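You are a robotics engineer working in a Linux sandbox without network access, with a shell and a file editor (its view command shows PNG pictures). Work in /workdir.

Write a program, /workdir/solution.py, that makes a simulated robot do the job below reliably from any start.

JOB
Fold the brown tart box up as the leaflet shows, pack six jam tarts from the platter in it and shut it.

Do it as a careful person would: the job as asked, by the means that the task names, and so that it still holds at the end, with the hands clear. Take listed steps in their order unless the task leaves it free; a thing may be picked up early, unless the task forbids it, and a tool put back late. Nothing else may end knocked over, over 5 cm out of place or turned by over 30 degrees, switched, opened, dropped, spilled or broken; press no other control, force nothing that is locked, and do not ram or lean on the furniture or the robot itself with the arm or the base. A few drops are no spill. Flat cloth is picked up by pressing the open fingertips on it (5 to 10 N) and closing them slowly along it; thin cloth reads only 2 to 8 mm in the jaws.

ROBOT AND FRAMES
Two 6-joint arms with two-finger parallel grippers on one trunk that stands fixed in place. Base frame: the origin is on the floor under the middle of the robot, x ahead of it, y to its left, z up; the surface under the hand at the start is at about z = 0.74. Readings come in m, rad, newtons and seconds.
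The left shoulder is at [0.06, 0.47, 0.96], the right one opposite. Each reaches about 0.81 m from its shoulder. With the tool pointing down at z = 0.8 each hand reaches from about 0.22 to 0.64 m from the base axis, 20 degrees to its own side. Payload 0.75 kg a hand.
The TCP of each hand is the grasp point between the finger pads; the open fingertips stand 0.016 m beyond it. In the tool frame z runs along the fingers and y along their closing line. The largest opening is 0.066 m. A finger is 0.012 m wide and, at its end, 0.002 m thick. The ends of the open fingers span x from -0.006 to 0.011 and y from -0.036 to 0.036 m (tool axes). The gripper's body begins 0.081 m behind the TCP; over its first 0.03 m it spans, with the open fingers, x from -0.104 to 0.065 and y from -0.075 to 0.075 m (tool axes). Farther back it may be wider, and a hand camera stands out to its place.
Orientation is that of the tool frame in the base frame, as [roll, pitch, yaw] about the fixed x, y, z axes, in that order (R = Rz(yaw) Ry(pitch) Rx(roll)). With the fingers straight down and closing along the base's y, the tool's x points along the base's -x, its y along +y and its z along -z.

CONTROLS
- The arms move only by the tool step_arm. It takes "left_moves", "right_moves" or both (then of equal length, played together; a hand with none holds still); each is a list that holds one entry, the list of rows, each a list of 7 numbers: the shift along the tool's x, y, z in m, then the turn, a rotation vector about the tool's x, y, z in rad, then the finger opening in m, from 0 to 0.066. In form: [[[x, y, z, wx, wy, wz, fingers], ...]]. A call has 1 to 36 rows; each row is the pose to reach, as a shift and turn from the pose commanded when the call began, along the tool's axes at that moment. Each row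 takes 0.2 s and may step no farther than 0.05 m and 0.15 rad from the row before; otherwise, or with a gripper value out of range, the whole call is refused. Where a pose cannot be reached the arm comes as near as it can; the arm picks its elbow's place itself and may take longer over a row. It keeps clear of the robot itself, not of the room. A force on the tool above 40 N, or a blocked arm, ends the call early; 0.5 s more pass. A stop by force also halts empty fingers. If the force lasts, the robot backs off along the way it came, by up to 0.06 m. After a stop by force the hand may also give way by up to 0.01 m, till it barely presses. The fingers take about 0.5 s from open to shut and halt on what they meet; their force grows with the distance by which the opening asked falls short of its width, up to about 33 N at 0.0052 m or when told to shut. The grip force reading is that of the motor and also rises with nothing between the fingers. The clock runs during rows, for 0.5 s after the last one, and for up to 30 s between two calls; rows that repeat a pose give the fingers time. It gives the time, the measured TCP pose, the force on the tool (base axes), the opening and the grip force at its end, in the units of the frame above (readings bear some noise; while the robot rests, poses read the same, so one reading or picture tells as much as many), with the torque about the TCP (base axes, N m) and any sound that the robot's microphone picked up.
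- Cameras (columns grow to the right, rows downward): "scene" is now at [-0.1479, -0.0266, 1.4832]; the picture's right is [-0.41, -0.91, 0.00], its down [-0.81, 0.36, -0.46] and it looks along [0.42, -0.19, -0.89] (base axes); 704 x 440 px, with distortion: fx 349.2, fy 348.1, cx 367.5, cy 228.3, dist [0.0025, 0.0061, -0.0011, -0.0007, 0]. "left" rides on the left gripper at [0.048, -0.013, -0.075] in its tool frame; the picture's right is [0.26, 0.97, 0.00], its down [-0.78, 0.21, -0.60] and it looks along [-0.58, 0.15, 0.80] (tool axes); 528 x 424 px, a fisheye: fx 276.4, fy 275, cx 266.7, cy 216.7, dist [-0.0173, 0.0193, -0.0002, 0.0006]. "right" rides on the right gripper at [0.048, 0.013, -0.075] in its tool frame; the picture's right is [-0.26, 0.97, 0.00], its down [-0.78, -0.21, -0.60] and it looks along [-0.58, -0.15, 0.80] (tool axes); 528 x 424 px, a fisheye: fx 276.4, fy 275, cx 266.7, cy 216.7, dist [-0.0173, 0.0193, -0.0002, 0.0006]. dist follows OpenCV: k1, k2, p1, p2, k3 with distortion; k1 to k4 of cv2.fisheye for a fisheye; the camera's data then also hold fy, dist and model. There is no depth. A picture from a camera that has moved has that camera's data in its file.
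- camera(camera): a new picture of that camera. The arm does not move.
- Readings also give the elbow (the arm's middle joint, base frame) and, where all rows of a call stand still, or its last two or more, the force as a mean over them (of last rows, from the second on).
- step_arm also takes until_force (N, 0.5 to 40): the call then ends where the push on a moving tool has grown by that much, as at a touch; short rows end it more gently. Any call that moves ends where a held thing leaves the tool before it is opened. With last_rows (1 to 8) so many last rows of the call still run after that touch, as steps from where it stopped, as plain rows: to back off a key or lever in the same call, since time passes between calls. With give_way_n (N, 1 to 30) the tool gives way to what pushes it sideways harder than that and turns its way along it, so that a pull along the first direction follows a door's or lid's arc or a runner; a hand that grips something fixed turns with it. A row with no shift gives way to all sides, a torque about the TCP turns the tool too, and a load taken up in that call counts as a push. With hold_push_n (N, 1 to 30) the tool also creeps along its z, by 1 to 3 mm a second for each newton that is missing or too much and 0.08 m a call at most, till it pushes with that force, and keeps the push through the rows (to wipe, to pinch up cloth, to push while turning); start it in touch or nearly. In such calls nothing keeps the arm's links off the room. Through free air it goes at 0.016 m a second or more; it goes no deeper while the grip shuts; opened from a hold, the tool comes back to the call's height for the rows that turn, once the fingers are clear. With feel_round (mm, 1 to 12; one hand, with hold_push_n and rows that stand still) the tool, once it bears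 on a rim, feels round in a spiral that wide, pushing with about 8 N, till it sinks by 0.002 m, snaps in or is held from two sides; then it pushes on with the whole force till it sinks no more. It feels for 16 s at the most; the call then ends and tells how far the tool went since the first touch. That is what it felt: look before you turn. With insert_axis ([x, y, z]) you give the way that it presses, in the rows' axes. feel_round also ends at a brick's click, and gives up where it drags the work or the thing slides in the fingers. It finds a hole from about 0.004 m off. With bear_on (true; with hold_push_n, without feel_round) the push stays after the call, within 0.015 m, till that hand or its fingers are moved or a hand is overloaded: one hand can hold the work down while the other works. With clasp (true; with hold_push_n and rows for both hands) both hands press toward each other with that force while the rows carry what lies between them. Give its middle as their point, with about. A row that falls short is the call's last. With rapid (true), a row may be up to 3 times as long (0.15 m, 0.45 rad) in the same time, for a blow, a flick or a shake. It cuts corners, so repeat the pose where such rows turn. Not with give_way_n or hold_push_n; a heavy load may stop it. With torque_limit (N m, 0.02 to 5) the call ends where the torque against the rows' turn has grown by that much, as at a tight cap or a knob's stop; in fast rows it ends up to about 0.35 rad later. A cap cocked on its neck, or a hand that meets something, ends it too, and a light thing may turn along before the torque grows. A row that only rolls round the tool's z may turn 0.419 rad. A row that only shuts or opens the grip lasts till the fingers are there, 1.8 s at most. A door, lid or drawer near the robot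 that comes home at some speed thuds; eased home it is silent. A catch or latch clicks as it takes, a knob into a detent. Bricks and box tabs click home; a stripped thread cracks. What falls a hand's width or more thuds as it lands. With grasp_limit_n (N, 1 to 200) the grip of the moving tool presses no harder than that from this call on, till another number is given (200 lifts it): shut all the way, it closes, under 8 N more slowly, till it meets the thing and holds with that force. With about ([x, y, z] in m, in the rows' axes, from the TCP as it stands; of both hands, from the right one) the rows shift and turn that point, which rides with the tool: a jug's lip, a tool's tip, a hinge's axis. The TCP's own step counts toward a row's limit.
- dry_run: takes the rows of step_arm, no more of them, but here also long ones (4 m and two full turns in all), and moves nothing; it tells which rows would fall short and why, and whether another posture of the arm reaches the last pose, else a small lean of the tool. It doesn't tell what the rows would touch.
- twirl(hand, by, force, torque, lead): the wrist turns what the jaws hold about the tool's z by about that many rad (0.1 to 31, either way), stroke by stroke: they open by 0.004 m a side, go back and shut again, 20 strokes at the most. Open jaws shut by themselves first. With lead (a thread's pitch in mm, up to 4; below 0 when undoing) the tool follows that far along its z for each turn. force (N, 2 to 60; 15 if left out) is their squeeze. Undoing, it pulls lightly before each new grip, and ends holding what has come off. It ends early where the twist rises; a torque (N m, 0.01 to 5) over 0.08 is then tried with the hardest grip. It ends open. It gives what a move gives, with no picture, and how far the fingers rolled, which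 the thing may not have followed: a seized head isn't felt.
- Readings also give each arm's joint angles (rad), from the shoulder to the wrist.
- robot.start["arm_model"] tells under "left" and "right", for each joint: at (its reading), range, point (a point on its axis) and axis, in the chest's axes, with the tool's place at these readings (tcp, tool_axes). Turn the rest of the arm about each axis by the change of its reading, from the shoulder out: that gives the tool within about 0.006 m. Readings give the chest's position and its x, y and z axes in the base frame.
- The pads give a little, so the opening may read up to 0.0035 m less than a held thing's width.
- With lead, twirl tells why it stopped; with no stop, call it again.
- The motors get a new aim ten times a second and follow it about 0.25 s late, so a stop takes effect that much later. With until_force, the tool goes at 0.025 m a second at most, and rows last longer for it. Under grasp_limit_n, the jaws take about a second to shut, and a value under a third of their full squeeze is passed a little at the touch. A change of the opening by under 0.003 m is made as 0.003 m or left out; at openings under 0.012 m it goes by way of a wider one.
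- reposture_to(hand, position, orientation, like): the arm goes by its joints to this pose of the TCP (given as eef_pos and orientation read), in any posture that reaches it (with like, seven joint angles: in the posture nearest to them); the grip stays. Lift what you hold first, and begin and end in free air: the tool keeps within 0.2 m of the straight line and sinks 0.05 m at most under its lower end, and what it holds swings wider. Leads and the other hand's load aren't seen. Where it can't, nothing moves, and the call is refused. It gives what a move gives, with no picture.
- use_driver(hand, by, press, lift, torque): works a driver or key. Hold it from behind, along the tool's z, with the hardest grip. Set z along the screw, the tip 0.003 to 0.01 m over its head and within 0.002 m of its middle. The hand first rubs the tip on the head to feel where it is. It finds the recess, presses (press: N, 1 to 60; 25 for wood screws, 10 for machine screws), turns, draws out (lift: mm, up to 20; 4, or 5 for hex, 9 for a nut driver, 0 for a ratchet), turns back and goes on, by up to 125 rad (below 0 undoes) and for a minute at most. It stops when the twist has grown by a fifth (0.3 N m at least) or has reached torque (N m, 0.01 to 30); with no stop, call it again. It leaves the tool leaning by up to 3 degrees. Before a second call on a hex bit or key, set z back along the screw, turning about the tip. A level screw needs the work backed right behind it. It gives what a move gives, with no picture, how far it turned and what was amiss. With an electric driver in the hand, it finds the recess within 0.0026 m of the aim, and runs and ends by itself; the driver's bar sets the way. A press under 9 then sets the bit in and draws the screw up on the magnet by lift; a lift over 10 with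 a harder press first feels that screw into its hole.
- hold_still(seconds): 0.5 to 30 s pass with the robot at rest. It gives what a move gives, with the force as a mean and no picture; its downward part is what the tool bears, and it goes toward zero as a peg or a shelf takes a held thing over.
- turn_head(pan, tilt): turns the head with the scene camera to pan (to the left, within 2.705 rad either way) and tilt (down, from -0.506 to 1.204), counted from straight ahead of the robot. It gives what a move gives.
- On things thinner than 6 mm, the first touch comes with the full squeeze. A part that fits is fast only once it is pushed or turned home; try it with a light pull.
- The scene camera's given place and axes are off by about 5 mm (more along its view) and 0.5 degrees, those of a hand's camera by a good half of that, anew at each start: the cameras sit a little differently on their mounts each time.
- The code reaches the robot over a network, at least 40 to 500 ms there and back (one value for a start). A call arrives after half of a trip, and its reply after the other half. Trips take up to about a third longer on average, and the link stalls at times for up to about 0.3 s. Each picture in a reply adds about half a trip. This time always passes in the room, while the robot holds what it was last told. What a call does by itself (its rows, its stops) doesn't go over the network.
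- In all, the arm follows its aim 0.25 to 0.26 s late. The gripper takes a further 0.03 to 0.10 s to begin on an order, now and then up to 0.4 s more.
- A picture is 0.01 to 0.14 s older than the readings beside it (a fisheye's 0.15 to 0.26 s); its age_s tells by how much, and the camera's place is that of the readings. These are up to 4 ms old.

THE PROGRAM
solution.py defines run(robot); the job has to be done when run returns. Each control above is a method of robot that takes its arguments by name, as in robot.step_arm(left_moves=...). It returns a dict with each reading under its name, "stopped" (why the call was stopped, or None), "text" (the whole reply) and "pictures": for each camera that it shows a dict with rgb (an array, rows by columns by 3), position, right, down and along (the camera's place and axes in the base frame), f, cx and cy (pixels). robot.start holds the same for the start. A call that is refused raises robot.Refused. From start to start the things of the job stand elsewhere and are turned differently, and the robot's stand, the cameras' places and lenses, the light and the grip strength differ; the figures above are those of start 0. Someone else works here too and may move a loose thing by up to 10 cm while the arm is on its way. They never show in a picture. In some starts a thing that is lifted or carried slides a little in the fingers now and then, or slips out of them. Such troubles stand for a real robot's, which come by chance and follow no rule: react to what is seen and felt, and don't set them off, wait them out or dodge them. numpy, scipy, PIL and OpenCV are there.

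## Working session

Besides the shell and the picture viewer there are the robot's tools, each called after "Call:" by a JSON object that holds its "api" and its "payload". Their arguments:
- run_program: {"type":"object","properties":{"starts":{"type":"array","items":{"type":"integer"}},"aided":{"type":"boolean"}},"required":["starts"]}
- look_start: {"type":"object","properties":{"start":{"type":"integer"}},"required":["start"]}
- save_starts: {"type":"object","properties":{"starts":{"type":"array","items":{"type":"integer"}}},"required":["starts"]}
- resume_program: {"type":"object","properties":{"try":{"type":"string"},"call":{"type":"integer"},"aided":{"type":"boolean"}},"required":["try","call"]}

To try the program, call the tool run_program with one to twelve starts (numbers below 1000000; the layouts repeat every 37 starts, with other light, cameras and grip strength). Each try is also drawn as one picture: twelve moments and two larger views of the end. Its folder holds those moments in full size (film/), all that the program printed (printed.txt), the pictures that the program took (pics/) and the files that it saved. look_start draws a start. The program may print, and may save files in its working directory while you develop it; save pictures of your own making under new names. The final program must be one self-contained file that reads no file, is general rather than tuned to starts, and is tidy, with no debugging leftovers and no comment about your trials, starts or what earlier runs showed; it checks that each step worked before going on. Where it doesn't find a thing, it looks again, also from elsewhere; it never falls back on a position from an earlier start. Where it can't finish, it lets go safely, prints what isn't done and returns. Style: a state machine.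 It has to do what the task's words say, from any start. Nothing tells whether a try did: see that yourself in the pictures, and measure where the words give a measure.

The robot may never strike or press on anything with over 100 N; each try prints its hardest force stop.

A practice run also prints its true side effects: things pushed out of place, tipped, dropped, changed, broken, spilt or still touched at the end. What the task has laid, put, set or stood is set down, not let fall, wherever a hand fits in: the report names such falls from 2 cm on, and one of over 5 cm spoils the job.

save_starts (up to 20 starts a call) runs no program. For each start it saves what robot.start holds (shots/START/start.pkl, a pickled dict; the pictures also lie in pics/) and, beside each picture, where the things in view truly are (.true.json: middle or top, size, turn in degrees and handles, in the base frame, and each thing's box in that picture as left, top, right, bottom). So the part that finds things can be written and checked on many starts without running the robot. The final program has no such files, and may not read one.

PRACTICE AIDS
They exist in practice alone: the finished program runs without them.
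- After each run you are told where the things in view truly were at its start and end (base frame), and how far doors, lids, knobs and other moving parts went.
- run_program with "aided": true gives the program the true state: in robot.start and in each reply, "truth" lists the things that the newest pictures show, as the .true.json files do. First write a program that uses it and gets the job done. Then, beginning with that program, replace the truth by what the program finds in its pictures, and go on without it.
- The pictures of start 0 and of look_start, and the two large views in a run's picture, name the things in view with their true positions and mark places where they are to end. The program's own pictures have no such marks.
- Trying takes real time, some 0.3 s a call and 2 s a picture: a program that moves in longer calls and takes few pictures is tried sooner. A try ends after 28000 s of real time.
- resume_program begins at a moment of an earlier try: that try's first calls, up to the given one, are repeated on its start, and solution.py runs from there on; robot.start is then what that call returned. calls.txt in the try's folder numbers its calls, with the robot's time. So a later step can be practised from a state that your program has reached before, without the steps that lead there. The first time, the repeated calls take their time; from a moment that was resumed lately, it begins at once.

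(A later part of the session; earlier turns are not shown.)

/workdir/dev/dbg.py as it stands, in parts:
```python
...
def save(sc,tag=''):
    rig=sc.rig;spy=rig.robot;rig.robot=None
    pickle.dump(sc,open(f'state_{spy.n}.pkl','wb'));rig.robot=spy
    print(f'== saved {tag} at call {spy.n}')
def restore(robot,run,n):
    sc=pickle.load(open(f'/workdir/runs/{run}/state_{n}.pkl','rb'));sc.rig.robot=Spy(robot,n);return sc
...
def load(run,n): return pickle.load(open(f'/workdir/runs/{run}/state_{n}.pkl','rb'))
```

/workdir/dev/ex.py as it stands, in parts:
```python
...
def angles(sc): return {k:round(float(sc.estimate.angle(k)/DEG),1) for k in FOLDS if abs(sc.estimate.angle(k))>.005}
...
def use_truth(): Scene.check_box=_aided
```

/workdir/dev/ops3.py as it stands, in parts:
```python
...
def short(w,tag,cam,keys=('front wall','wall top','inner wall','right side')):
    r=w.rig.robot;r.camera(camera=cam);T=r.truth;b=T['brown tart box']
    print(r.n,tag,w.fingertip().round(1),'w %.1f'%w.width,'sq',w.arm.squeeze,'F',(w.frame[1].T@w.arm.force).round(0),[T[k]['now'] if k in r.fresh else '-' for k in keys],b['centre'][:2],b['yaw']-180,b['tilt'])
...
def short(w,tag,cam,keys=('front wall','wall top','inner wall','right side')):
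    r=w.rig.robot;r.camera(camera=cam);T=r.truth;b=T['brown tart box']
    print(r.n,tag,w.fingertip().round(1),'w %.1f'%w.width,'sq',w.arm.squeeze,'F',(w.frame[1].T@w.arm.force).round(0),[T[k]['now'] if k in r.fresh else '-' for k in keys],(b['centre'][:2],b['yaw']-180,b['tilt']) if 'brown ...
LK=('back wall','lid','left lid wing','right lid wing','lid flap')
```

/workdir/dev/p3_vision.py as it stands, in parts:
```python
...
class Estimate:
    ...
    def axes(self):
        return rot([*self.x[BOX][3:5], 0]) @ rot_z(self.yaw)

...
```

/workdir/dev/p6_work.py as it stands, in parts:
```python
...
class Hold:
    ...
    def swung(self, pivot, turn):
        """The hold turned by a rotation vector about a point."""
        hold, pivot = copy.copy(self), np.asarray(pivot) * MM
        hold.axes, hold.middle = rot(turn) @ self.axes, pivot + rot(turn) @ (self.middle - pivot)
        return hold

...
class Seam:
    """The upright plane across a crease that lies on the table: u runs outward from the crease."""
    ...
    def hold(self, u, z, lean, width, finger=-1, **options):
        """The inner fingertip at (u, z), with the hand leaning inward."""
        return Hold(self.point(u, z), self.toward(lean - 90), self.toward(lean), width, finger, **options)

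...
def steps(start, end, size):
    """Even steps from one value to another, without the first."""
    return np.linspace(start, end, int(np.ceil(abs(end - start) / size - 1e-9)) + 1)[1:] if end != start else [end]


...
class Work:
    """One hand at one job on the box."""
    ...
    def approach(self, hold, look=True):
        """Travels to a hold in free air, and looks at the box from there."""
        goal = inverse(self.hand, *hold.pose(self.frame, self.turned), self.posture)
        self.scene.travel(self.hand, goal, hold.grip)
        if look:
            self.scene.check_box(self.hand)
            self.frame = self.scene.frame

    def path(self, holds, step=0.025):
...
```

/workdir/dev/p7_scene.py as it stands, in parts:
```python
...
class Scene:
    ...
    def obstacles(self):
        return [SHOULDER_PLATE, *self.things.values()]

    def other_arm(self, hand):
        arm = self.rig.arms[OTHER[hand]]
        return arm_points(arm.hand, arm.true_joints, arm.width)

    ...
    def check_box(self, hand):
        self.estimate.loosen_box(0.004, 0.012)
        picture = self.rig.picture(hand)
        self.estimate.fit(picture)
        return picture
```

```bash
cd /workdir/dev; cat ops2.py
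```

```text
from ops import *
WALL_Y=(FRONT_Y+FRONT_Y-6.8)/2
def front_hold(x,z,width,side=0,**o):
    return Hold((x,WALL_Y,z),rot(side*DEG*EY)@-EZ,EY,width,**o)
def tip_up(sc,most=85):
    op=front_hold(0,22,34);shut=front_hold(0,22,9.8,grip=0)
    def at(a): return shut.swung((0,BACK_Y,1.5),a*DEG*EX).moved(min(2,a/5)*EZ)
    w=Work(sc,'right',[op.drawn_back(70),op,at(most/2),at(most)])
    w.approach(op.drawn_back(70));w.do([op]+[shut]*4,rest=1);note(w,'grip',True)
    w.do([at(a) for a in steps(0,most/2,5)],rest=1);note(w,'half','scene')
    w.do([at(a) for a in steps(most/2,most,5)],rest=1);note(w,'most','scene')
    w.do([at(a) for a in steps(most,0,6)],rest=1);note(w,'down','scene')
    w.do([op]*3+[op.drawn_back(70)],rest=2)
    guess(sc,'back',40,10);guess(sc,'lid',0,5);sc.estimate.loosen_box(.008,.03);sc.check_box('scene')
def on_panel(name,angles,point,along,closing,width,**o):
    r,t=panel_poses(HALF_CARD*EZ,np.eye(3),{k:v*DEG for k,v in angles.items()})[name]
    return Hold(t/MM+r@point,r@along,r@closing,width,**o)
def wing_hold(s,back,lid,angle,lean,width,out=0,r=27,depth=12,**o):
    name=('far' if s>0 else 'near')+' wing'
    along=np.array([-s*np.sin(lean*DEG),np.cos(lean*DEG),0])
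    return on_panel(name,{'back':back,'lid':lid,name:angle},np.array([s*(WING_X+r),-322+depth,0])-out*along,along,EZ,width,**o)
def sweep2(sc,sx,sy,pin,path,back,rest):
    n=('far' if sx>0 else 'near')+(' front ear' if sy>0 else ' back ear')
    def H(s,**o): return corner_hold(sx,sy,*s,pin=pin,**o)
    w=Work(sc,'right',[H(path[0],z=80)]+[H(s) for s in path[::2]+path[-1:]])
    w.approach(H(path[0],z=80,push=0));w.arrive(H(path[0],z=8,push=0));note(w,'in',True)
    w.do([H(path[0],z=4,push=0),H(path[0])]+[H(s) for s in path],rest=2);note(w,'end',True)
    w.do([H(s) for s in back]+[H(back[-1],push=PIN/2),H(back[-1],z=6,push=0),H(back[-1],z=80,push=0)],rest=1)
    guess(sc,n,rest,8);sc.estimate.loosen_box(.005,.02);sc.check_box('right')
def tip2(sc,s,most,y=50,lean=10):
    shut=side_hold(sc,s,y,lean,3,grip=0);op=side_hold(sc,s,y,lean,24)
    def at(a): return shut.swung((0,BACK_Y,1.5),a*DEG*EX).moved(min(2,a/5)*EZ)
    w=Work(sc,'right',[op.drawn_back(70),op,at(most/2),at(most)])
    w.approach(op.drawn_back(70));w.do([op]+[shut]*4,rest=1);note(w,'grip',True)
    w.do([at(a) for a in steps(0,most/2,5)],rest=1);note(w,'half','scene')
    w.do([at(a) for a in steps(most/2,most,5)],rest=1);note(w,'most','scene')
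    w.do([at(a) for a in steps(most,0,6)],rest=1);note(w,'down','scene')
    w.do([op]*3+[op.drawn_back(70)],rest=2)
    guess(sc,'back',38,10);guess(sc,'lid',0,6);sc.estimate.loosen_box(.008,.03);sc.check_box('scene')
def pitch2(sc,s,end,most,push=16,lean=-15,y=76,r=17):
    y=end*y;piv=(0,FRONT_Y if end>0 else BACK_Y,1.5)
    shut=side_hold(sc,s,y,end*lean,3,r,grip=0);op=side_hold(sc,s,y,end*lean,24,r)
    def at(a): return shut.swung(piv,-end*a*DEG*EX).pushing(push*min(1,a/15))
    w=Work(sc,'right',[op.drawn_back(70),op,at(most/2),at(most)])
    w.approach(op.drawn_back(70));w.do([op]+[shut]*4,rest=1);note(w,'grip',True)
    w.do([at(a) for a in steps(0,most/3,5)],rest=1);note(w,'third',True)
    w.do([at(a) for a in steps(most/3,most*2/3,5)],rest=1);note(w,'2/3',True)
    w.do([at(a) for a in steps(most*2/3,most,5)],rest=1);note(w,'most',True)
    w.do([at(a) for a in steps(most,0,6)],rest=1);note(w,'down',True)
    w.do([op]*3+[op.drawn_back(70)],rest=2)
    guess(sc,'front' if end>0 else 'back',25 if end>0 else 42,10);sc.estimate.loosen_box(.008,.03);sc.check_box('right')
def pitch3(sc,s,most,y=0,lean=8,r=17):
    shut=side_hold(sc,s,y,lean,3,r,grip=0);op=side_hold(sc,s,y,lean,24,r)
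    def at(a): return shut.swung((0,BACK_Y,1.5),a*DEG*EX).moved(np.interp(a,(0,15,65,80),(0,3,3,0))*EZ).pushing(np.interp(a,(68,82),(0,22)))
    w=Work(sc,'right',[op.drawn_back(70),op,at(most/2),at(most)])
    w.approach(op.drawn_back(70));w.do([op]+[shut]*4,rest=1);note(w,'grip',True)
    w.do([at(a) for a in steps(0,most/3,5)],rest=1);note(w,'third','scene')
    w.do([at(a) for a in steps(most/3,most*2/3,5)],rest=1);note(w,'2/3','scene')
    w.do([at(a) for a in steps(most*2/3,most,5)],rest=1);note(w,'most','scene')
    w.do([at(a) for a in steps(most,0,6)],rest=1);note(w,'down','scene')
    w.do([op]*3+[op.drawn_back(70)],rest=2)
    guess(sc,'back',42,10);guess(sc,'lid',0,6);sc.estimate.loosen_box(.008,.03);sc.check_box('right')
def ear_hold(sc,s,end,lean,width,side=None,r=30,height=18,**o):
    n='far' if s>0 else 'near';ear=n+(' front ear' if end>0 else ' back ear');e=sc.estimate
    A={n+' side':e.angle(n+' side')/DEG if side is None else side,ear:e.angle(ear)/DEG}
    return on_panel(ear,A,np.array([s*(SIDE_X+height),end*(EAR_Y+r),0]),np.array([-s*np.cos(lean*DEG),-end*np.sin(lean*DEG),0]),EZ,width,**o)
def pitch4(sc,s,most,lean):
    op=ear_hold(sc,s,1,lean,24);shut0=ear_hold(sc,s,1,lean,3,grip=0);shut=ear_hold(sc,s,1,lean,3,side=80,grip=0)
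    def at(a): return shut.swung((0,BACK_Y,1.5),a*DEG*EX).moved(np.interp(a,(0,15,65,80),(0,2,2,0))*EZ).pushing(np.interp(a,(68,82),(0,16)))
    w=Work(sc,'right',[op.drawn_back(70),op,at(most/2),at(most)])
    w.approach(op.drawn_back(70));w.do([op]+[shut0]*4,rest=1);note(w,'grip',True)
    w.do([at(a) for a in steps(0,most/3,5)],rest=1);note(w,'third','scene')
    w.do([at(a) for a in steps(most/3,most*2/3,5)],rest=1);note(w,'2/3','scene')
    w.do([at(a) for a in steps(most*2/3,most,5)],rest=1);note(w,'most','scene')
    w.do([at(a) for a in steps(most,0,6)],rest=1);note(w,'down','scene')
    w.do([op]*3+[op.drawn_back(70)],rest=2)
    guess(sc,'back',42,10);guess(sc,'lid',0,6);sc.estimate.loosen_box(.008,.03);sc.check_box('right')
def press_hold(z,push=0,x=-40,u=14,out=28,side=15):
    along=-unit(np.array([-np.tan(side*DEG),np.tan(out*DEG),1]))
    return Hold((x,FRONT_Y+u,z),along,EX,30,push=push)
def twist_wing(sc,s,lean,most,up,lid=None):
    e=sc.estimate;n=('far' if s>0 else 'near')+' wing'
    b,l,a0=[e.angle(k)/DEG for k in ('back','lid',n)];lid=l if lid is None else lid
    def G(b,l,a,**o): return wing_hold(s,b,l,a,lean,3,grip=0,**o)
    op=wing_hold(s,b,l,a0,lean,28)
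    w=Work(sc,'right',[op.drawn_back(50),op]+[G(up,lid,a) for a in np.linspace(a0,most,6)])
    w.approach(op.drawn_back(50))
    b,l,a0=[e.angle(k)/DEG for k in ('back','lid',n)];op=wing_hold(s,b,l,a0,lean,28)
    w.arrive(op);note(w,'open',True)
    w.do([G(b,l,a0)]*4,rest=1);note(w,'grip',True)
    w.do([G(b+(up-b)*t,l+(lid-l)*t,a0) for t in np.linspace(0,1,9)[1:]],rest=1);note(w,'up',True)
    last=a0
    for m in (90,130,140,most):
        w.do([G(up,lid,a) for a in steps(last,m,6)],rest=1);note(w,str(m),True);last=m
    w.do([G(up,lid,a) for a in steps(most,80,7)],rest=1);note(w,'80',True)
    w.do([G(up+(b-up)*t,lid+(l-lid)*t,80) for t in np.linspace(0,1,9)[1:]])
    op=wing_hold(s,b,l,80,lean,28)
    w.do([op]*3+[op.drawn_back(50)],rest=2)
    guess(sc,n,80,6);guess(sc,'back',b,6);guess(sc,'lid',l,6);sc.check_box('right')
def now(sc): return {k:sc.estimate.angle(k)/DEG for k in FOLDS}
def between(A,B,size=6):
    n=max(1,int(np.ceil(sum(abs(B[k]-A[k]) for k in B)/size)))
    return [{**A,**{k:A[k]+(B[k]-A[k])*i/n for k in B}} for i in range(1,n+1)]
def vee_hold(sc,s,side,angle,extra=0,r=34,d=34,height=26):
    n='far' if s>0 else 'near'
    P=panel_poses(HALF_CARD*EZ,np.eye(3),{n+' side':side*DEG,n+' back ear':angle*DEG})
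    def at(name,y): return P[name][1]/MM+P[name][0]@[s*(SIDE_X+height),y,-1.5]
    a,b=at(n+' side',-EAR_Y+d),at(n+' back ear',-EAR_Y-r)
    up=P[n+' side'][0]@[s,0,0];apex=at(n+' side',-EAR_Y);c=unit(b-a)
    across=cross(up,c);across*=np.sign(across@(apex-a))
    return Hold((a+b)/2+10*across,-up,c,min(66,np.linalg.norm(b-a)+extra))
def squeeze_ear(sc,s,most=163):
    n='far' if s>0 else 'near';e=sc.estimate
    def H(a,x=0): return vee_hold(sc,s,min(85,now(sc)[n+' side']+11),a,x)
    a0=now(sc)[n+' back ear']
    w=Work(sc,'right',[H(a0,12).drawn_back(55),H(a0,12),H(120),H(most)])
    w.approach(H(a0,12).drawn_back(55));a0=now(sc)[n+' back ear'];w.arrive(H(a0,12));note(w,'in',True)
    w.do([H(a,-2) for a in steps(a0,115,5)],rest=1);note(w,'115',True)
    w.do([H(a,np.interp(a,(140,most),(-2,0))) for a in steps(115,most,5)],rest=2);note(w,'most',True)
    w.do([H(a) for a in steps(most,85,8)]+[H(85,14),H(85,14).drawn_back(55)],rest=1)
    guess(sc,n+' back ear',88,5);guess(sc,n+' side',now(sc)[n+' side'],3);e.loosen_box(.005,.02);sc.check_box('right')
def fold_held(sc,panel,point,along,keys,show=True):
    def G(A,width=3,grip=0): return on_panel(panel,A,np.array(point,float),np.array(along,float),EZ,width,grip=grip)
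    def plan(A):
        out=[]
        for k in keys: out.append(between(A,k));A=out[-1][-1]
        return out
    A=now(sc);op=G(A,28,28)
    w=Work(sc,'right',[op.drawn_back(50),op]+[G(B) for leg in plan(A) for B in leg[::-4][::-1]])
    w.approach(op.drawn_back(50));A=now(sc);op=G(A,28,28)
    w.arrive(op);note(w,'open',True)
    w.do([G(A)]*4,rest=1);note(w,'grip',True)
    for leg,k in zip(plan(A),keys):
        w.do([G(B) for B in leg],rest=1);note(w,str(k),True)
    B=leg[-1];op=G(B,28,28)
    w.do([op]*3+[op.drawn_back(50)],rest=2)
    for k in set().union(*keys): guess(sc,k,B[k],7)
    sc.estimate.loosen_box(.004,.015);sc.check_box('right')
def twist(sc,s,lean=10,most=130,up=45):
    n=('far' if s>0 else 'near')+' wing';b=now(sc)['back']
    fold_held(sc,n,(s*(WING_X+26),-310,0),(-s*np.sin(lean*DEG),np.cos(lean*DEG),0),[{'back':up},{n:70},{n:most},{n:70},{'back':b}])
def press_over2(sc,seam,length,angle,most,rho=25,inset=40):
    P=np.array([-inset,3.])
    def at(a,push=PIN,z=3.5,extra=0):
        tip=rho*d2(a)+1.5*d2(a-90)+[0,1.5]-P
        lean=np.degrees(np.arctan2(tip[1],tip[0]));lean=min(lean,np.interp(a,(70,120),(4,36)))
        E=length*d2(a)+1.5*d2(a-90)+[0,1.5]-P
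        wd=E@d2(lean) if a<90+lean else tip@d2(lean)
        return seam.hold(-inset,z,lean,min(66,wd+extra),push=push)
    w=Work(sc,'right',[at(angle,0,75,9),at(angle,extra=9),at(120),at(most)])
    w.approach(at(angle,0,75,9));w.arrive(at(angle,0,8,9));note(w,'in',True)
    w.do([at(angle,0,4,9)]+[at(angle,extra=9)]*2+[at(a) for a in steps(angle,125,5)],rest=1);note(w,'125',True)
    w.do([at(a) for a in steps(125,most,4)],rest=2);note(w,'most',True)
    w.do([at(a) for a in steps(most,85,7)]+[at(85,PIN/2,extra=9),at(85,0,6,9),at(85,0,75,9)],rest=1)
def lean_pin(x,y,z,az,lean,push=0,width=30):
    d=np.array([-np.sin(az*DEG),np.cos(az*DEG),0])
    return Hold((x,y,z),-(np.cos(lean*DEG)*EZ+np.sin(lean*DEG)*d),cross(d,EZ),width,push=push)
def left_pin(sc,x=-30,y=70,az=15,lean=30,z=3.5):
    H=lambda zz,p=0: lean_pin(x,y,zz,az,lean,p)
    L=Work(sc,'left',[H(z).drawn_back(80),H(z)],(-1,))
    L.approach(H(z).drawn_back(80),look=False);L.do([H(z+12),H(z+2)]+[H(z,PIN)]*3,rest=1);note(L,'pin')
    return L,H
def left_unpin(L,H,z=3.5): L.do([H(z,PIN/2),H(z+5),H(z).drawn_back(90)],rest=1)
def tip_pin(x,y,z,az,lean,push=0,width=8):
    d=np.array([-np.sin(az*DEG),np.cos(az*DEG),0])
    return Hold((x,y,z),-(np.cos(lean*DEG)*EZ+np.sin(lean*DEG)*d),d,width,finger=1,push=push)
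def left_pin(sc,x=0,y=80,az=5,lean=24,z=3.5,ways=(1,-1)):
    H=lambda zz,p=0: tip_pin(x,y,zz,az,lean,p)
    L=Work(sc,'left',[H(z).drawn_back(80),H(z)],ways)
    L.approach(H(z).drawn_back(80),look=False);L.do([H(z+12),H(z+2)]+[H(z,PIN)]*3,rest=1);note(L,'pin')
    return L,H
def vee(s,a,extra=0): return vee_hold(None,s,88,a,extra)
def squeeze_ear(sc,s,most=165):
    n='far' if s>0 else 'near';e=sc.estimate
    def entry():
        A=now(sc);return vee(s,A[n+' back ear'],6).moved((s*(43.5*np.cos(A[n+' side']*DEG)+7),-8,0)),A[n+' back ear']
    first,a0=entry()
    w=Work(sc,'right',[first.drawn_back(55),first,vee(s,a0),vee(s,120),vee(s,most)])
    w.approach(first.drawn_back(55));first,a0=entry();w.arrive(first);note(w,'in',True)
    w.do([first.moved((-s*10,0,0))]+[vee(s,a,-2) for a in steps(a0,115,5)],rest=1);note(w,'115',True)
    w.do([vee(s,a,np.interp(a,(140,most),(-2,0))) for a in steps(115,most,5)],rest=2);note(w,'most',True)
    w.do([vee(s,a) for a in steps(most,85,8)]+[first,first.drawn_back(55)],rest=1)
    guess(sc,n+' back ear',88,5);guess(sc,n+' side',now(sc)[n+' side'],4);sc.check_box('right')
def left_pin(sc,x=10,y=93,az=28,lean=28,z=3.5,ways=(1,-1)):
    H=lambda zz,p=0: lean_pin(x,y,zz,az,lean,p,10)
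    L=Work(sc,'left',[H(z).drawn_back(80),H(z)],ways)
    L.approach(H(z).drawn_back(80),look=False);L.do([H(z).drawn_back(14),H(z+2)]+[H(z,PIN)]*3,rest=1);note(L,'pin')
    return L,H
def crease_top(sc,x=-10,out=10,most=50,inset=10):
    seam=Seam(x,FRONT_Y,EY)
    def H(f,lean,w,gap=0,push=0,grip=None):
        p=(43-inset)*d2(f)+(2+gap)*d2(f+90)
        return seam.hold(p[0],p[1]+1.5,lean,w,push=push,grip=grip)
    def first(gap):
        f=now(sc)['front'];rel=(f+out)*DEG
        return H(f,-out,min(66,(48.1+inset)*np.cos(rel)+3*np.sin(rel)+9),gap)
    w=Work(sc,'right',[first(0).drawn_back(55),first(0),H(0,0,13),H(0,most,4)])
    w.approach(first(0).drawn_back(55));f=now(sc)['front'];w.arrive(first(1));note(w,'start',True)
    w0=first(0).width/MM
    w.do([H(f,-out,a) for a in steps(w0,28,6)],rest=1);note(w,'bent',True)
    w.do([H(f*(1-t),-out*(1-t),28-13*t) for t in np.linspace(0,1,6)[1:]]+[H(0,0,15,push=PIN)]*2,rest=1);note(w,'pinned',True)
    w.do([H(0,a,np.interp(a,(0,most),(15,5)),push=PIN) for a in steps(0,most,5)],rest=1);note(w,'most',True)
    w.do([H(0,a,np.interp(a,(0,most),(30,5)),push=PIN) for a in steps(most,0,7)]+[H(0,0,34,push=PIN/2),H(0,0,40,4),H(0,0,40,90)],rest=1)
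    guess(sc,'front',15,5);guess(sc,'top',70,15);guess(sc,'inner',5,12);sc.estimate.loosen_box(.006,.02);sc.check_box('right')
def left_pin(sc,x=10,y=130,z=3.5,ways=(1,-1),least=15,reach=.56):
    f=sc.frame;v=(shoulder('left')-f[0])@f[1]-np.array([x,y,0])*MM
    az=np.degrees(np.arctan2(-v[0],v[1]));lean=max(least,np.degrees(np.arcsin((np.hypot(*v[:2])-reach)/.216)))
    H=lambda zz,p=0: lean_pin(x,y,zz,az,lean,p,10)
    print('pin az %.0f lean %.0f'%(az,lean))
    L=Work(sc,'left',[H(z).drawn_back(80),H(z)],ways)
    L.approach(H(z).drawn_back(80),look=False);L.do([H(z).drawn_back(14),H(z+2)]+[H(z,PIN)]*3,rest=1);note(L,'pin')
    return L,H
def things3(sc):
    sc.things={'platter':Block([.529,.113,.745],rot_z(-3*DEG),(.085,.135,.005))}
    for i,c in enumerate([(.574,.112),(.579,.198),(.566,.021),(.492,.207),(.487,.114),(.483,.03)]): sc.things[i]=Block([*c,.7605],np.eye(3),(.025,.025,.0105))
def crease_top(sc,x=-10,out=12,most=48,inset=14):
    seam=Seam(x,FRONT_Y,EY)
    def H(f,lean,w,gap=0,push=0,grip=None):
        p=(43-inset)*d2(f)+(2+gap)*d2(f+90)
        return seam.hold(p[0],p[1]+1.5,lean,w,push=push,grip=grip)
    def span():
        rel=(now(sc)['front']+out)*DEG
        return (48.1+inset)*np.cos(rel)+3*np.sin(rel)
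    def first(gap): return H(now(sc)['front'],-out,min(66,span()+9),gap)
    w=Work(sc,'right',[first(0).drawn_back(55),first(0),H(0,0,13),H(0,most,4)])
    w.approach(first(0).drawn_back(55));f=now(sc)['front'];w.arrive(first(1));note(w,'start %.1f'%span(),True)
    s=span()
    w.do([H(f,-out,s-1)]*2+[H(f*(1-t),-out*(1-t),s-1-6*t,push=10*t) for t in np.linspace(0,1,7)[1:]]+[H(0,0,s-7,push=PIN)]*2,7,rest=1);note(w,'pinned',True)
    held=w.width
    w.do([H(0,a,held-a*.1,push=PIN,grip=held-10) for a in steps(0,20,4)],6,rest=1);note(w,'rolled',True);held=w.width
    w.do([H(0,20*(1-t),held+(17-held)*t,push=PIN) for t in np.linspace(0,1,9)[1:]],rest=1);note(w,'closed',True)
    w.do([H(0,a,np.interp(a,(0,most),(17,8)),push=PIN) for a in steps(0,most,5)],rest=1);note(w,'most',True)
    w.do([H(0,a,np.interp(a,(0,most),(34,8)),push=PIN) for a in steps(most,0,7)]+[H(0,0,38,push=PIN/2),H(0,0,44,4),H(0,0,44,90)],rest=1)
    guess(sc,'front',10,5);guess(sc,'top',65,15);guess(sc,'inner',5,12);sc.estimate.loosen_box(.006,.02);sc.check_box('right')
def front_raise(sc):
    f=now(sc)['front']
    R=[raise_hold(a,np.interp(a,(50,90),(42,38)),40,r=np.interp(a,(50,90),(43.5,39))) for a in steps(max(f,14),88,7)]
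    first=raise_hold(14,42,40,force=0).moved((0,24,10))
    K=[(8,38,40,40,2,1),(18,20,40,44,0,8),(7,12,30,36,0,7),(1.5,11,28,24,0,5),(1.5,11,4,9.8,0,5)]
    plan=[first.moved(50*EZ),first]+R[::3]+[C(k) for k in K]
    held=hold_side(sc)
    w=Work(sc,'left',plan)
    w.approach(first.moved(50*EZ));w.arrive(first);note(w,'start',True)
    w.do([raise_hold(14,42,40,force=0).moved((0,12,1))]+R[:4],10,rest=1);note(w,'42',True)
    w.do(R[4:],10,rest=1);note(w,'raised',True);save(sc)
    return held,w
def front_raise(sc):
    def RH(a): return raise_hold(a,np.interp(a,(20,70),(44,51)),57,r=np.interp(a,(10,50,90),(40,40,39)))
    R=[RH(a) for a in steps(8,88,7)]
    low=lambda u,z,push=0: straddle((u,z-1.5),44,57,1,(0,-push))
    first=low(68,12)
    K=[(8,38,40,40,2,1),(18,20,40,44,0,8),(7,12,30,36,0,7),(1.5,11,28,24,0,5),(1.5,11,4,9.8,0,5)]
    plan=[first.moved(50*EZ),first]+R[::3]+[C(k) for k in K]
    held=hold_side(sc)
    w=Work(sc,'left',plan)
    w.approach(first.moved(50*EZ));w.arrive(low(62,6));note(w,'start',True)
    w.do([low(56,2.5,3),low(48,2.5,3),low(40,2.5,3),low(40,2.5,3)],10,rest=1);note(w,'under %s'%w.fingertip(1).round(1),True)
    w.do(R[:4],10,rest=1);note(w,'36',True)
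    w.do(R[4:],10,rest=1);note(w,'raised',True);save(sc)
    return held,w
def front_raise(sc):
    def RH(a): return raise_hold(a,np.interp(a,(20,80),(44,58)),57,r=41,force=np.interp(a,(20,88),(3,5)))
    f=now(sc)['front']
    R=[RH(a) for a in steps(8,88,7)]
    low=lambda u,z,push=0: straddle((u,z-1.5),44,57,1,(0,-push))
    first=low(68,14)
    K=[(8,38,58,40,2,1),(18,20,40,44,0,8),(7,12,30,36,0,7),(1.5,11,28,24,0,5),(1.5,11,4,9.8,0,5)]
    plan=[first.moved(50*EZ),first]+R[::3]+[C(k) for k in K]
    held=hold_side(sc)
    w=Work(sc,'left',plan)
    w.approach(first.moved(50*EZ));w.arrive(low(64,7));note(w,'start %s'%w.fingertip(1).round(1),True)
    w.do([low(56,4),low(48,4),low(40,4),low(40,4)],10,rest=1);note(w,'under %s'%w.fingertip(1).round(1),True)
    w.do(R[:4],10,rest=1);note(w,'36',True)
    w.do(R[4:],10,rest=1);note(w,'raised %s'%w.fingertip(1).round(1),True);save(sc)
    return held,w
def roof_point(f,t2,t3,rho):
    tot=f+t2+t3;return 43*d2(f)+6.8*d2(f+t2)+rho*d2(tot)+1.5*d2(tot-90),d2(tot-90)
def ab_hold(f,t2,t3,out,side,gap,force,rho=22,lead=0,w=60,tw=10):
    P,n=roof_point(f,t2,t3,rho)
    along=-unit(np.array([-np.tan(side*DEG),np.tan(out*DEG),1]));closing=rot_z(tw*DEG)@EX
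    ax=tool_axes(along,closing);N=np.array([0,*n])
    tip=np.array([-98-gap+w*ax[0,1],FRONT_Y+P[0],P[1]+1.5])+(lead+5*abs(ax[:,0]@N))*N
    d=d2(min(f+t2+t3+90,262))
    return Hold(tip,along,closing,w,finger=1,push=np.array([0,*d])*force)
def raise_only(sc):
    def RH(a): return raise_hold(a,44,4,r=41,force=np.interp(a,(20,88),(3,6)))
    R=[RH(a) for a in steps(8,94,7)]
    low=lambda u,z,push=0: straddle((u,z-1.5),44,4,1,(0,-push))
    first=low(68,14)
    w=Work(sc,'left',[first.moved(50*EZ),first]+R[::3])
    w.approach(first.moved(50*EZ));w.arrive(low(64,7));note(w,'start %s'%w.fingertip(1).round(1),True)
    w.do([low(56,4),low(48,4),low(40,4),low(40,4)]+R,10,rest=1);note(w,'raised %s'%w.fingertip(1).round(1),True)
    w.do([raise_hold(a,44,4,r=41,force=0) for a in steps(94,40,10)]+[low(60,40),low(70,90)],rest=1)
    guess(sc,'front',42,5)
def raise_only(sc):
    def RH(a): return raise_hold(a,44,4,r=41,force=np.interp(a,(20,88),(3,6)))
    R=[RH(a) for a in steps(8,94,7)]
    low=lambda u,z,push=0: straddle((u,z-1.5),44,4,1,(0,-push))
    first=low(80,14)
    w=Work(sc,'left',[first.drawn_back(50),first]+R[::3])
    w.approach(first.drawn_back(50));w.do([first]);w.arrive(low(70,7));note(w,'start %s'%w.fingertip(1).round(1),True)
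    w.do([low(60,4),low(50,4),low(40,4),low(40,4)],10,rest=1);note(w,'under %s'%w.fingertip(1).round(1),True)
    w.do(R,10,rest=1);note(w,'raised %s'%w.fingertip(1).round(1),True)
    w.do([raise_hold(a,44,4,r=41,force=0) for a in steps(94,40,10)]+[low(60,30),low(90,70)],rest=1)
    guess(sc,'front',42,5)
def hold_side(sc,y=-35,lean=18,s=-1):
    op=wall_hold(s*(SIDE_X+6),y,14,lean,32);up=wall_hold(s*SIDE_X,y,14,lean,3,grip=0)
    r=Work(sc,'right',[op.drawn_back(70),op,up])
    r.approach(op.drawn_back(70),look=False);r.do([op,wall_hold(s*(SIDE_X+3),y,14,lean,14),up,up,up,up,up.pushing(PIN),up.pushing(PIN)],rest=1);note(r,'held')
    guess(sc,'near side' if s<0 else 'far side',90,2)
    return r,up,op
def raise_only(sc,x=35):
    def at(P,force): return Hold((x,FRONT_Y+P[0],P[1]+1.5),-unit(np.array([-.3,1,1])),rot(-45*DEG*EX)@EY,4,finger=1,push=np.array([0,*force],float))
    def RH(a,force=1): return at(41*d2(a)+1.5*d2(a-90),force*np.interp(a,(20,88),(3,7))*d2(a+90))
    R=[RH(a) for a in steps(8,95,7)]
    low=lambda u,z: at((u,z-1.5),(0,0))
    first=low(80,16)
    w=Work(sc,'left',[first.drawn_back(50),first]+R[::3])
    w.approach(first.drawn_back(50));w.do([first]);w.arrive(low(70,8));note(w,'start %s'%w.fingertip(1).round(1))
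    w.do([low(60,5),low(50,5),low(40,5),low(40,5)],10,rest=1);note(w,'under %s'%w.fingertip(1).round(1),True)
    w.do(R,10,rest=1);note(w,'raised %s'%w.fingertip(1).round(1),True)
    w.do([RH(a,0) for a in steps(95,40,10)]+[low(60,30),low(90,70)],rest=1)
    guess(sc,'front',42,5)
def wall_at(s,angle,y,lean,width,r=13,**o):
    up=np.cos(angle*DEG)*s*EX+np.sin(angle*DEG)*EZ
    return Hold(np.array([s*SIDE_X,y,1.5])+r*up,-(np.cos(lean*DEG)*up+np.sin(lean*DEG)*EY),cross(up,EY),width,**o)
def hold_far(sc,y=-35,lean=-18,push=36):
    a=now(sc)['far side']+4
    H=lambda ang,p=push: wall_at(1,ang,y,lean,3,grip=0,push=p)
    op=wall_at(1,a,y,lean,26)
    r=Work(sc,'right',[op.drawn_back(70),op,H(91)])
    r.approach(op.drawn_back(70),look=False);r.arrive(op);r.do([H(a,0)]*4+[H(a)]*2,rest=2);note(r,'held')
    return r,H,op,a
def ab2(f,t2,t3,out,side,w,force,bx,tw,rho=23,lead=0):
    P,n=roof_point(f,t2,t3,rho)
    along=-unit(np.array([-np.tan(side*DEG),np.tan(out*DEG),1]));closing=rot_z(tw*DEG)@EX
    ax=tool_axes(along,closing);N=np.array([0,*n])
    tip=np.array([bx,FRONT_Y+P[0],P[1]+1.5])+(lead+5*abs(ax[:,0]@N))*N
    d=d2(min(f+t2+t3+78,262))
    return Hold(tip,along,closing,w,finger=1,push=np.array([0,*d])*force+np.interp(w,(42,55),(1.2,0))*EX)
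def tipB(h,f=1): return (h.middle/MM+f*h.width/MM/2*h.axes[:,1]).round(0)
def tuck(t2,t3,gap,force=0,x=48,rho=29,lean=7,lift=0,grip=None):
    P,n=roof_point(90,t2,t3,rho)
    w=(1.5+gap-P[0])*np.cos(lean*DEG)+(43-P[1])*np.sin(max(lean-4,0)*DEG)
    return Seam(x,FRONT_Y,EY).hold(P[0],P[1]+1.5+lift,lean,w,push=np.array([0,0,-force],float),grip=grip)
```

```bash
cd /workdir/dev; cat > /tmp/a.py <<'E'
from ops3 import *
sc=load('117_start3',390)
print(angles(sc),sc.estimate.origin,sc.estimate.yaw/DEG)
def mk(seam,length,rho=25,inset=40):
    P=np.array([-inset,3.])
    def at(a,push=PIN,z=3.5,extra=0):
        tip=rho*d2(a)+1.5*d2(a-90)+[0,1.5]-P
        lean=np.degrees(np.arctan2(tip[1],tip[0]));lean=min(lean,np.interp(a,(70,120),(4,36)))
        E=length*d2(a)+1.5*d2(a-90)+[0,1.5]-P
        wd=E@d2(lean) if a<90+lean else tip@d2(lean)
        return seam.hold(-inset,z,lean,min(66,wd+extra),push=push)
    return at
at=mk(Seam(WING_X,-255,EX),35.5)
why('right',[at(65,0,135,9),at(65,extra=9),at(120),at(168)],sc.frame,sc.obstacles,sc.other_arm('right'))
why('right',[at(65,0,95,9),at(65,extra=9),at(120),at(168)],sc.frame,sc.obstacles,sc.other_arm('right'))
E
python /tmp/a.py; cat /workdir/runs/117_start3/printed.txt | tail -20 | cut -c1-330
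```

```text
   aided 350 top=72.9 inner=105.7 front=89.6 near side=88.3 far side=88.3 far back ear=88.1 near back ear=89.9 back=24.5 box=[0.409, -0.2] -5.0 tilt 0
   ! 353 step_arm ['heard: click, click']
354 press 15 [47.8 94.5 48.4] w 11.2 sq 0.0 F [-3. -2. 14.] [89.5, 81.7, 97.3, 88.7] [0.409, -0.2] -5.0 0
356 press 25 [47.9 94.7 48.2] w 11.0 sq 0.1 F [-2. -1. 22.] [89.4, 82.5, 96.5, 88.7] [0.409, -0.2] -5.0 0
358 press 35 [48.1 94.6 47.8] w 11.0 sq 0.0 F [-1.  0. 27.] [89.5, 87.2, 93.4, 88.9] [0.409, -0.2] -5.0 0
360 press 48 [48.2 94.4 47. ] w 10.7 sq 0.0 F [-1.  0. 35.] [89.6, 91.8, 88.8, 89.3] [0.409, -0.2] -5.0 0
362 lifted [ 50.2  96.1 111.6] w 11.8 sq 0.1 F [ 2.  0. -2.] [89.3, 90.8, 88.2, 89.4] [0.409, -0.2] -5.0 0
== saved  at call 362
366 548s held in [-94.5  61.6  21.4] w 2.0 sq 17.7 F [ 0. -1. 16.] 
== saved  at call 366
   aided 369 near side=89.3 inner=88.2 top=90.8 front=89.3 near back ear=89.9 lid=-2.3 box=[0.406, -0.199] -4.0 tilt 0
375 561s open in [ 119.3 -299.9   71.8] w 27.8 sq 0.0 F [-1. -0. -2.] near side=89.3 inner=88.2 top=90.8 front=89.3 lid=-2.3 near back ear=89.9 box=[0.406, -0.199] -4.0 tilt 0
377 563s grip in [ 119.3 -294.9   84. ] w 1.8 sq 32.5 F [ 2. -1. -0.] near side=89.3 inner=88.2 top=90.8 front=89.3 lid=-2.1 near back ear=89.9 box=[0.406, -0.199] -4.0 tilt 0
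379 565s {'back': 45} in [ 118.1 -255.8  145.2] w 1.8 sq 33.0 F [ 5. -2. -1.] near side=89.3 far wing=-0.6 inner=88.2 top=90.8 front=89.3 lid=-0.4 near back ear=89.9 box=[0.406, -0.199] -5.0 tilt 0
381 569s {'far wing': 70} in [ 102.7 -240.2  163.9] w 2.0 sq 33.1 F [ 5. -2.  1.] near side=89.3 far wing=66.9 inner=88.2 top=90.8 front=89.3 lid=0.6 near back ear=89.9 box=[0.406, -0.199] -4.0 tilt 1
383 572s {'far wing': 130} in [  77.  -243.8  161. ] w 2.0 sq 32.8 F [ 4. -3.  1.] near front ear=89.5 near side=89.3 flap=-15.7 far wing=126.5 inner=88.2 top=90.8 front=89.3 lid=1.0 box=[0.406, -0.199] -5.0 tilt 1
385 575s {'far wing': 70} in [ 102.3 -242.9  161.5] w 1.8 sq 33.3 F [-3. -1.  0.] near side=89.3 far wing=68.5 inner=88.2 top=90.8 front=89.3 flap=-2.9 near back ear=89.9 box=[0.406, -0.199] -4.0 tilt 1
387 577s {'back': np.float64(24.5)} in [ 101.1 -288.8  104.5] w 1.8 sq 33.2 F [-2. -0.  1.] near side=89.2 far wing=68.9 inner=88.3 top=90.8 front=89.3 flap=-2.9 lid=-3.3 near back ear=89.9 box=[0.406, -0.199] -5.0 tilt 1
   aided 390 near side=89.2 inner=88.3 top=90.8 front=89.3 flap=-2.9 far wing=65.5 near back ear=89.9 lid=-3.3 box=[0.406, -0.199] -5.0 tilt 0
== saved  at call 390Traceback (most recent call last):
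  File "/tmp/a.py", line 1, in <module>
    from ops3 import *
ModuleNotFoundError: No module named 'ops3'
```

```bash
cd /workdir/dev; export PYTHONPATH=/workdir/dev; python /tmp/a.py; ls /workdir/runs/117_start3 /workdir/runs/117_start3/pics | tail -30
```

```text
415_left.json
415_left.png
417_left.json
417_left.png
419_left.json
419_left.png
421_left.json
421_left.png
428_scene.json
428_scene.png
429_right.json
429_right.png
435_right.json
435_right.png
437_right.json
437_right.png
439_right.json
439_right.png
441_right.json
441_right.png
443_right.json
443_right.png
445_right.json
445_right.png
447_right.json
447_right.png
449_scene.json
449_scene.png
450_right.json
450_right.pngTraceback (most recent call last):
  File "/tmp/a.py", line 1, in <module>
    from ops3 import *
  File "/workdir/dev/ops3.py", line 1, in <module>
    from ops2 import *
  File "/workdir/dev/ops2.py", line 1, in <module>
    from ops import *
  File "/workdir/dev/ops.py", line 1, in <module>
    from ex import *
  File "/workdir/dev/ex.py", line 1, in <module>
    from dbg import *
  File "/workdir/dev/dbg.py", line 1, in <module>
    from lib import *
  File "/workdir/dev/lib.py", line 2, in <module>
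    for _f in sorted(glob.glob('/workdir/dev/p[0-9]*_*.py')): exec(compile(open(_f).read(),_f,'exec'))
                                                              ~~~~^^^^^^^^^^^^^^^^^^^^^^^^^^^^^^^^^^^^
  File "/workdir/dev/p1_geometry.py", line 4, in <module>
    import cv2
ModuleNotFoundError: No module named 'cv2'
```

```bash
echo $PYTHONPATH; cd /workdir/dev; python - < /tmp/a.py
```

```text
{'front': 89.3, 'top': 90.8, 'inner': 88.3, 'back': 24.5, 'lid': -3.3, 'flap': -2.9, 'far side': 88.3, 'far front ear': 66.7, 'far back ear': 88.1, 'far wing': 65.5, 'near side': 89.2, 'near front ear': 63.3, 'near back ear': 89.9} [ 0.41 -0.19  0.74] -5.0
right 1 reach 0.414 q4 -0.32..1.00 margin [2.95 0.7  0.67 2.03 1.19 1.07] gaps [126.1  378.45 491.06 576.44 400.72 576.36 483.84 400.6 ] other 211
right 1 reach 0.414 q4 -1.00..0.32 margin [ 2.95  0.7   0.67 -1.11  0.83  0.61] gaps [126.1  378.45 491.06 576.44 400.72 576.36 483.84 400.6 ] other 211
right -1 reach 0.415 q4 -0.32..1.00 margin [2.92 0.7  0.68 1.92 1.19 0.52] gaps [126.72 324.72 435.65 520.13 346.76 519.22 427.55 345.51] other 138
right -1 reach 0.415 q4 -1.00..0.32 margin [ 2.92  0.7   0.68 -1.22  0.83  1.01] gaps [126.72 324.72 435.65 520.13 346.76 519.22 427.55 345.51] other 138
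right 1 reach 0.403 q4 -0.32..0.88 margin [2.95 0.7  0.67 2.03 1.31 1.07] gaps [126.1  378.45 491.06 576.44 400.72 576.36 483.84 400.6 ] other 211
right 1 reach 0.403 q4 -0.88..0.32 margin [ 2.95  0.7   0.67 -1.11  0.95  0.61] gaps [126.1  378.45 491.06 576.44 400.72 576.36 483.84 400.6 ] other 211
right -1 reach 0.404 q4 -0.32..0.88 margin [2.92 0.7  0.68 1.92 1.31 0.52] gaps [126.72 324.72 435.65 520.13 346.76 519.22 427.55 345.51] other 138
right -1 reach 0.404 q4 -0.88..0.32 margin [ 2.92  0.7   0.68 -1.22  0.95  1.01] gaps [126.72 324.72 435.65 520.13 346.76 519.22 427.55 345.51] other 138
```

View /workdir/runs/117_start3/pics/449_scene.png

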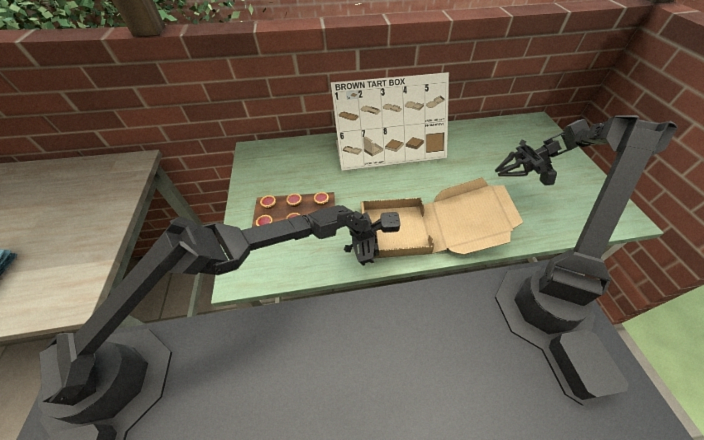

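```bash
cd /workdir/dev; cat >> ops3.py <<'E'
def skewed(h,a):
    return h.swung(h.middle/MM,a*DEG*h.axes[:,1])
def hem_at(seam,length,skew,rho=25,inset=40):
    P=np.array([-inset,3.])
    def at(a,push=PIN,z=3.5,extra=0):
        tip=rho*d2(a)+1.5*d2(a-90)+[0,1.5]-P
        lean=np.degrees(np.arctan2(tip[1],tip[0]));lean=min(lean,np.interp(a,(70,120),(4,36)))
        E=length*d2(a)+1.5*d2(a-90)+[0,1.5]-P
        wd=E@d2(lean) if a<90+lean else tip@d2(lean)
        return skewed(seam.hold(-inset,z+5*abs(np.sin(skew*DEG)),lean,min(66,wd+extra),push=push),skew)
    return at
def hem(sc,seam,length,angle,most,high,keys,skew=0,marks=(125,140,152)):
    at=hem_at(seam,length,skew)
    w=Work(sc,'right',[at(angle,0,high,9),at(angle,extra=9),at(120),at(most)])
    w.approach(at(angle,0,high,9),look=False);w.do([at(angle,0,8,9)],rest=1,step=.012);short(w,'in','right',keys)
    w.do([at(angle,0,4,9)]+[at(angle,extra=9)]*2);last=angle
    for m in (*marks,most):
        w.do([at(a) for a in steps(last,m,4)],rest=2);short(w,'%d'%m,'right',keys);last=m
    w.do([at(a) for a in steps(most,85,7)]+[at(85,PIN/2,extra=9),at(85,0,6,9),at(85,0,high,9)],rest=1);short(w,'free','right',keys)
E
cat > /tmp/a.py <<'E'
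from ops3 import *
sc=load('117_start3',390)
for sk in (-20,20):
  at=hem_at(Seam(WING_X,-255,EX),35.5,sk)
  why('right',[at(65,0,135,9),at(65,extra=9),at(120),at(168)],sc.frame,sc.obstacles[:1],sc.other_arm('right'))
E
python - < /tmp/a.py
cat > ../solution.py <<'E'
import sys;sys.path.insert(0,'/workdir/dev')
from ops3 import *
def run(robot):
    sc=restore(robot,'117_start3',390);r=sc.rig.robot;e=sc.estimate;use_truth()
    hem(sc,Seam(WING_X,-255,EX),35.5,65,168,135,LK,skew=20);save(sc)
    sc.check_box('right')
E
```

```text
right 1 reach 0.427 q4 0.52..1.14 margin [ 2.71  0.64  0.78  1.35  1.05 -0.65] gaps [133.93] other 141
right 1 reach 0.427 q4 -1.14..-0.52 margin [2.71 0.64 0.78 0.3  0.69 1.97] gaps [133.93] other 141
right -1 reach 0.428 q4 0.53..1.14 margin [2.69 0.63 0.8  1.38 1.05 1.99] gaps [135.01] other 130
right -1 reach 0.428 q4 -1.14..-0.53 margin [ 2.69  0.63  0.8   0.3   0.69 -0.64] gaps [135.01] other 130
right 1 reach 0.409 q4 0.39..1.02 margin [2.87 0.67 0.69 0.87 1.17 1.78] gaps [122.92] other 242
right 1 reach 0.409 q4 -1.02..-0.39 margin [ 2.87  0.67  0.69  0.33  0.81 -0.84] gaps [122.92] other 242
right -1 reach 0.409 q4 0.38..1.02 margin [ 2.9   0.68  0.68  0.84  1.17 -0.85] gaps [123.15] other 182
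right -1 reach 0.409 q4 -1.02..-0.38 margin [2.9  0.68 0.68 0.32 0.81 1.75] gaps [123.15] other 182
```

Call:
{"api": "resume_program", "payload": {"try": "117_start3", "call": 390, "aided": true}}

```text
start 3: the program ran to its end; ended at 605 s after 16 calls; force stops 0; side effects: tart box right side is still touched; picture: runs/119_start3/film.png
truly, at the start (base frame, m): brown tart box middle [0.439, -0.214, 0.742], turned 173.0 degrees; jam tart middle [0.573, 0.11, 0.761], turned 18.0 degrees; brown tart box inside top [0.438, -0.215, 0.743], turned 173.0 degrees; jam tart middle [0.577, 0.196, 0.761], turned 42.0 degrees; jam tart middle [0.566, 0.018, 0.761], turned 32.0 degrees; jam tart middle [0.491, 0.204, 0.761], turned 78.0 degrees; jam tart middle [0.486, 0.11, 0.761], turned 1.0 degrees; jam tart middle [0.483, 0.027, 0.761], turned 43.0 degrees; brown tart box front wall middle [0.454, -0.091, 0.742], turned to -0.1 degrees (shut 90.0, open 0.0); brown tart box right front ear middle [0.338, -0.074, 0.742], turned to 0.0 degrees (shut 90.0, open 0.0); brown tart box wall top middle [0.458, -0.067, 0.742], turned to -0.0 degrees (shut 90.0, open 0.0); brown tart box right side middle [0.321, -0.198, 0.742], turned to 0.0 degrees (shut 90.0, open 0.0); brown tart box inner wall middle [0.461, -0.042, 0.742], turned to -0.0 degrees (shut 90.0, open 0.0); brown tart box left front ear middle [0.572, -0.104, 0.742], turned to 0.0 degrees (shut 90.0, open 0.0); brown tart box left side middle [0.556, -0.229, 0.742], turned to 0.0 degrees (shut 90.0, open 0.0); platter middle [0.529, 0.111, 0.745], turned -3.0 degrees
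truly, at the end (base frame, m): brown tart box middle [0.406, -0.199, 0.742], turned 175.0 degrees; jam tart middle [0.574, 0.114, 0.761], turned 17.0 degrees; brown tart box inside top [0.405, -0.201, 0.743], turned 175.0 degrees; jam tart middle [0.579, 0.2, 0.761], turned 41.0 degrees; jam tart middle [0.565, 0.023, 0.761], turned 31.0 degrees; jam tart middle [0.493, 0.209, 0.761], turned 77.0 degrees; jam tart middle [0.487, 0.116, 0.761], turned 1.0 degrees; brown tart box right side middle [0.309, -0.191, 0.763], turned to 89.1 degrees (shut 90.0, open 0.0); brown tart box inner wall middle [0.413, -0.104, 0.763], turned to 88.3 degrees (shut 90.0, open 0.0); brown tart box wall top middle [0.414, -0.101, 0.785], turned to 90.8 degrees (shut 90.0, open 0.0); brown tart box front wall middle [0.414, -0.097, 0.763], turned to 89.3 degrees (shut 90.0, open 0.0); brown tart box left lid wing middle [0.475, -0.45, 0.758], turned to 94.6 degrees (shut 90.0, open 0.0); brown tart box right back ear middle [0.325, -0.291, 0.763], turned to 89.9 degrees (shut 90.0, open 0.0); brown tart box lid middle [0.385, -0.439, 0.742], turned to -0.4 degrees (shut 90.0, open 0.0); brown tart box lid flap middle [0.376, -0.552, 0.742], turned to 0.0 degrees (shut 90.0, open 0.0); brown tart box left side middle [0.502, -0.207, 0.763], turned to 89.4 degrees (shut 90.0, open 0.0)
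truly, parts that move: brown tart box front wall turns from 90 (shut) to 0 (open) degrees: -0.1 at the start, -0.1 to 89.3 on the way, 89.3 at the end; brown tart box right front ear turns from 90 (shut) to 0 (open) degrees: 0 at the start, 0 to 0 on the way, 0 at the end; brown tart box wall top turns from 90 (shut) to 0 (open) degrees: -0 at the start, -0 to 90.8 on the way, 90.8 at the end; brown tart box right side turns from 90 (shut) to 0 (open) degrees: 0 at the start, 0 to 89.2 on the way, 89.1 at the end; brown tart box inner wall turns from 90 (shut) to 0 (open) degrees: -0 at the start, -0 to 88.3 on the way, 88.3 at the end; brown tart box left front ear turns from 90 (shut) to 0 (open) degrees: 0 at the start, 0 to 0 on the way, 0 at the end; brown tart box left side turns from 90 (shut) to 0 (open) degrees: 0 at the start, 0 to 89.4 on the way, 89.4 at the end; brown tart box lid flap turns from 90 (shut) to 0 (open) degrees: -2.9 at the start, -2.9 to 0 on the way, 0 at the end
393 in [  82.8 -254.2   10.2] w 65.8 sq 0.0 F [-1. -0.  2.] [3.6, -3.3, 65.5, '-', -2.9] ([0.406, -0.199], -5.0, 0)
396 125 [  64.7 -253.7   14.9] w 33.5 sq 0.1 F [-2.  2. 22.] [-0.0, 0.0, 133.9, 0.0, 0.0] ([0.406, -0.199], -5.0, 0)
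398 140 [  62.8 -253.9   13.2] w 26.5 sq 0.0 F [-1.  2. 21.] [-0.0, 0.0, 146.2, 0.0, 0.0] ([0.406, -0.199], -5.0, 0)
400 152 [  61.6 -254.    11.4] w 22.2 sq 0.1 F [ 2.  2. 17.] [-0.0, 0.0, 154.7, 0.0, 0.0] ([0.406, -0.199], -5.0, 0)
402 168 [  60.8 -254.2    7.6] w 18.5 sq 0.1 F [ 2.  2. 15.] [-0.0, -0.0, 167.5, 0.0, 0.0] ([0.406, -0.199], -5.0, 0)
404 free [  81.3 -255.2  143.5] w 60.5 sq 0.1 F [-0.  0. -2.] ['-', -0.4, 94.6, '-', 0.0] ([0.406, -0.199], -5.0, 0)
== saved  at call 404
   aided 406 near side=89.1 inner=88.3 top=90.8 front=89.3 far wing=94.6 near back ear=89.9 lid=-0.4 far side=89.4 box=[0.406, -0.199] -5.0 tilt 0
```

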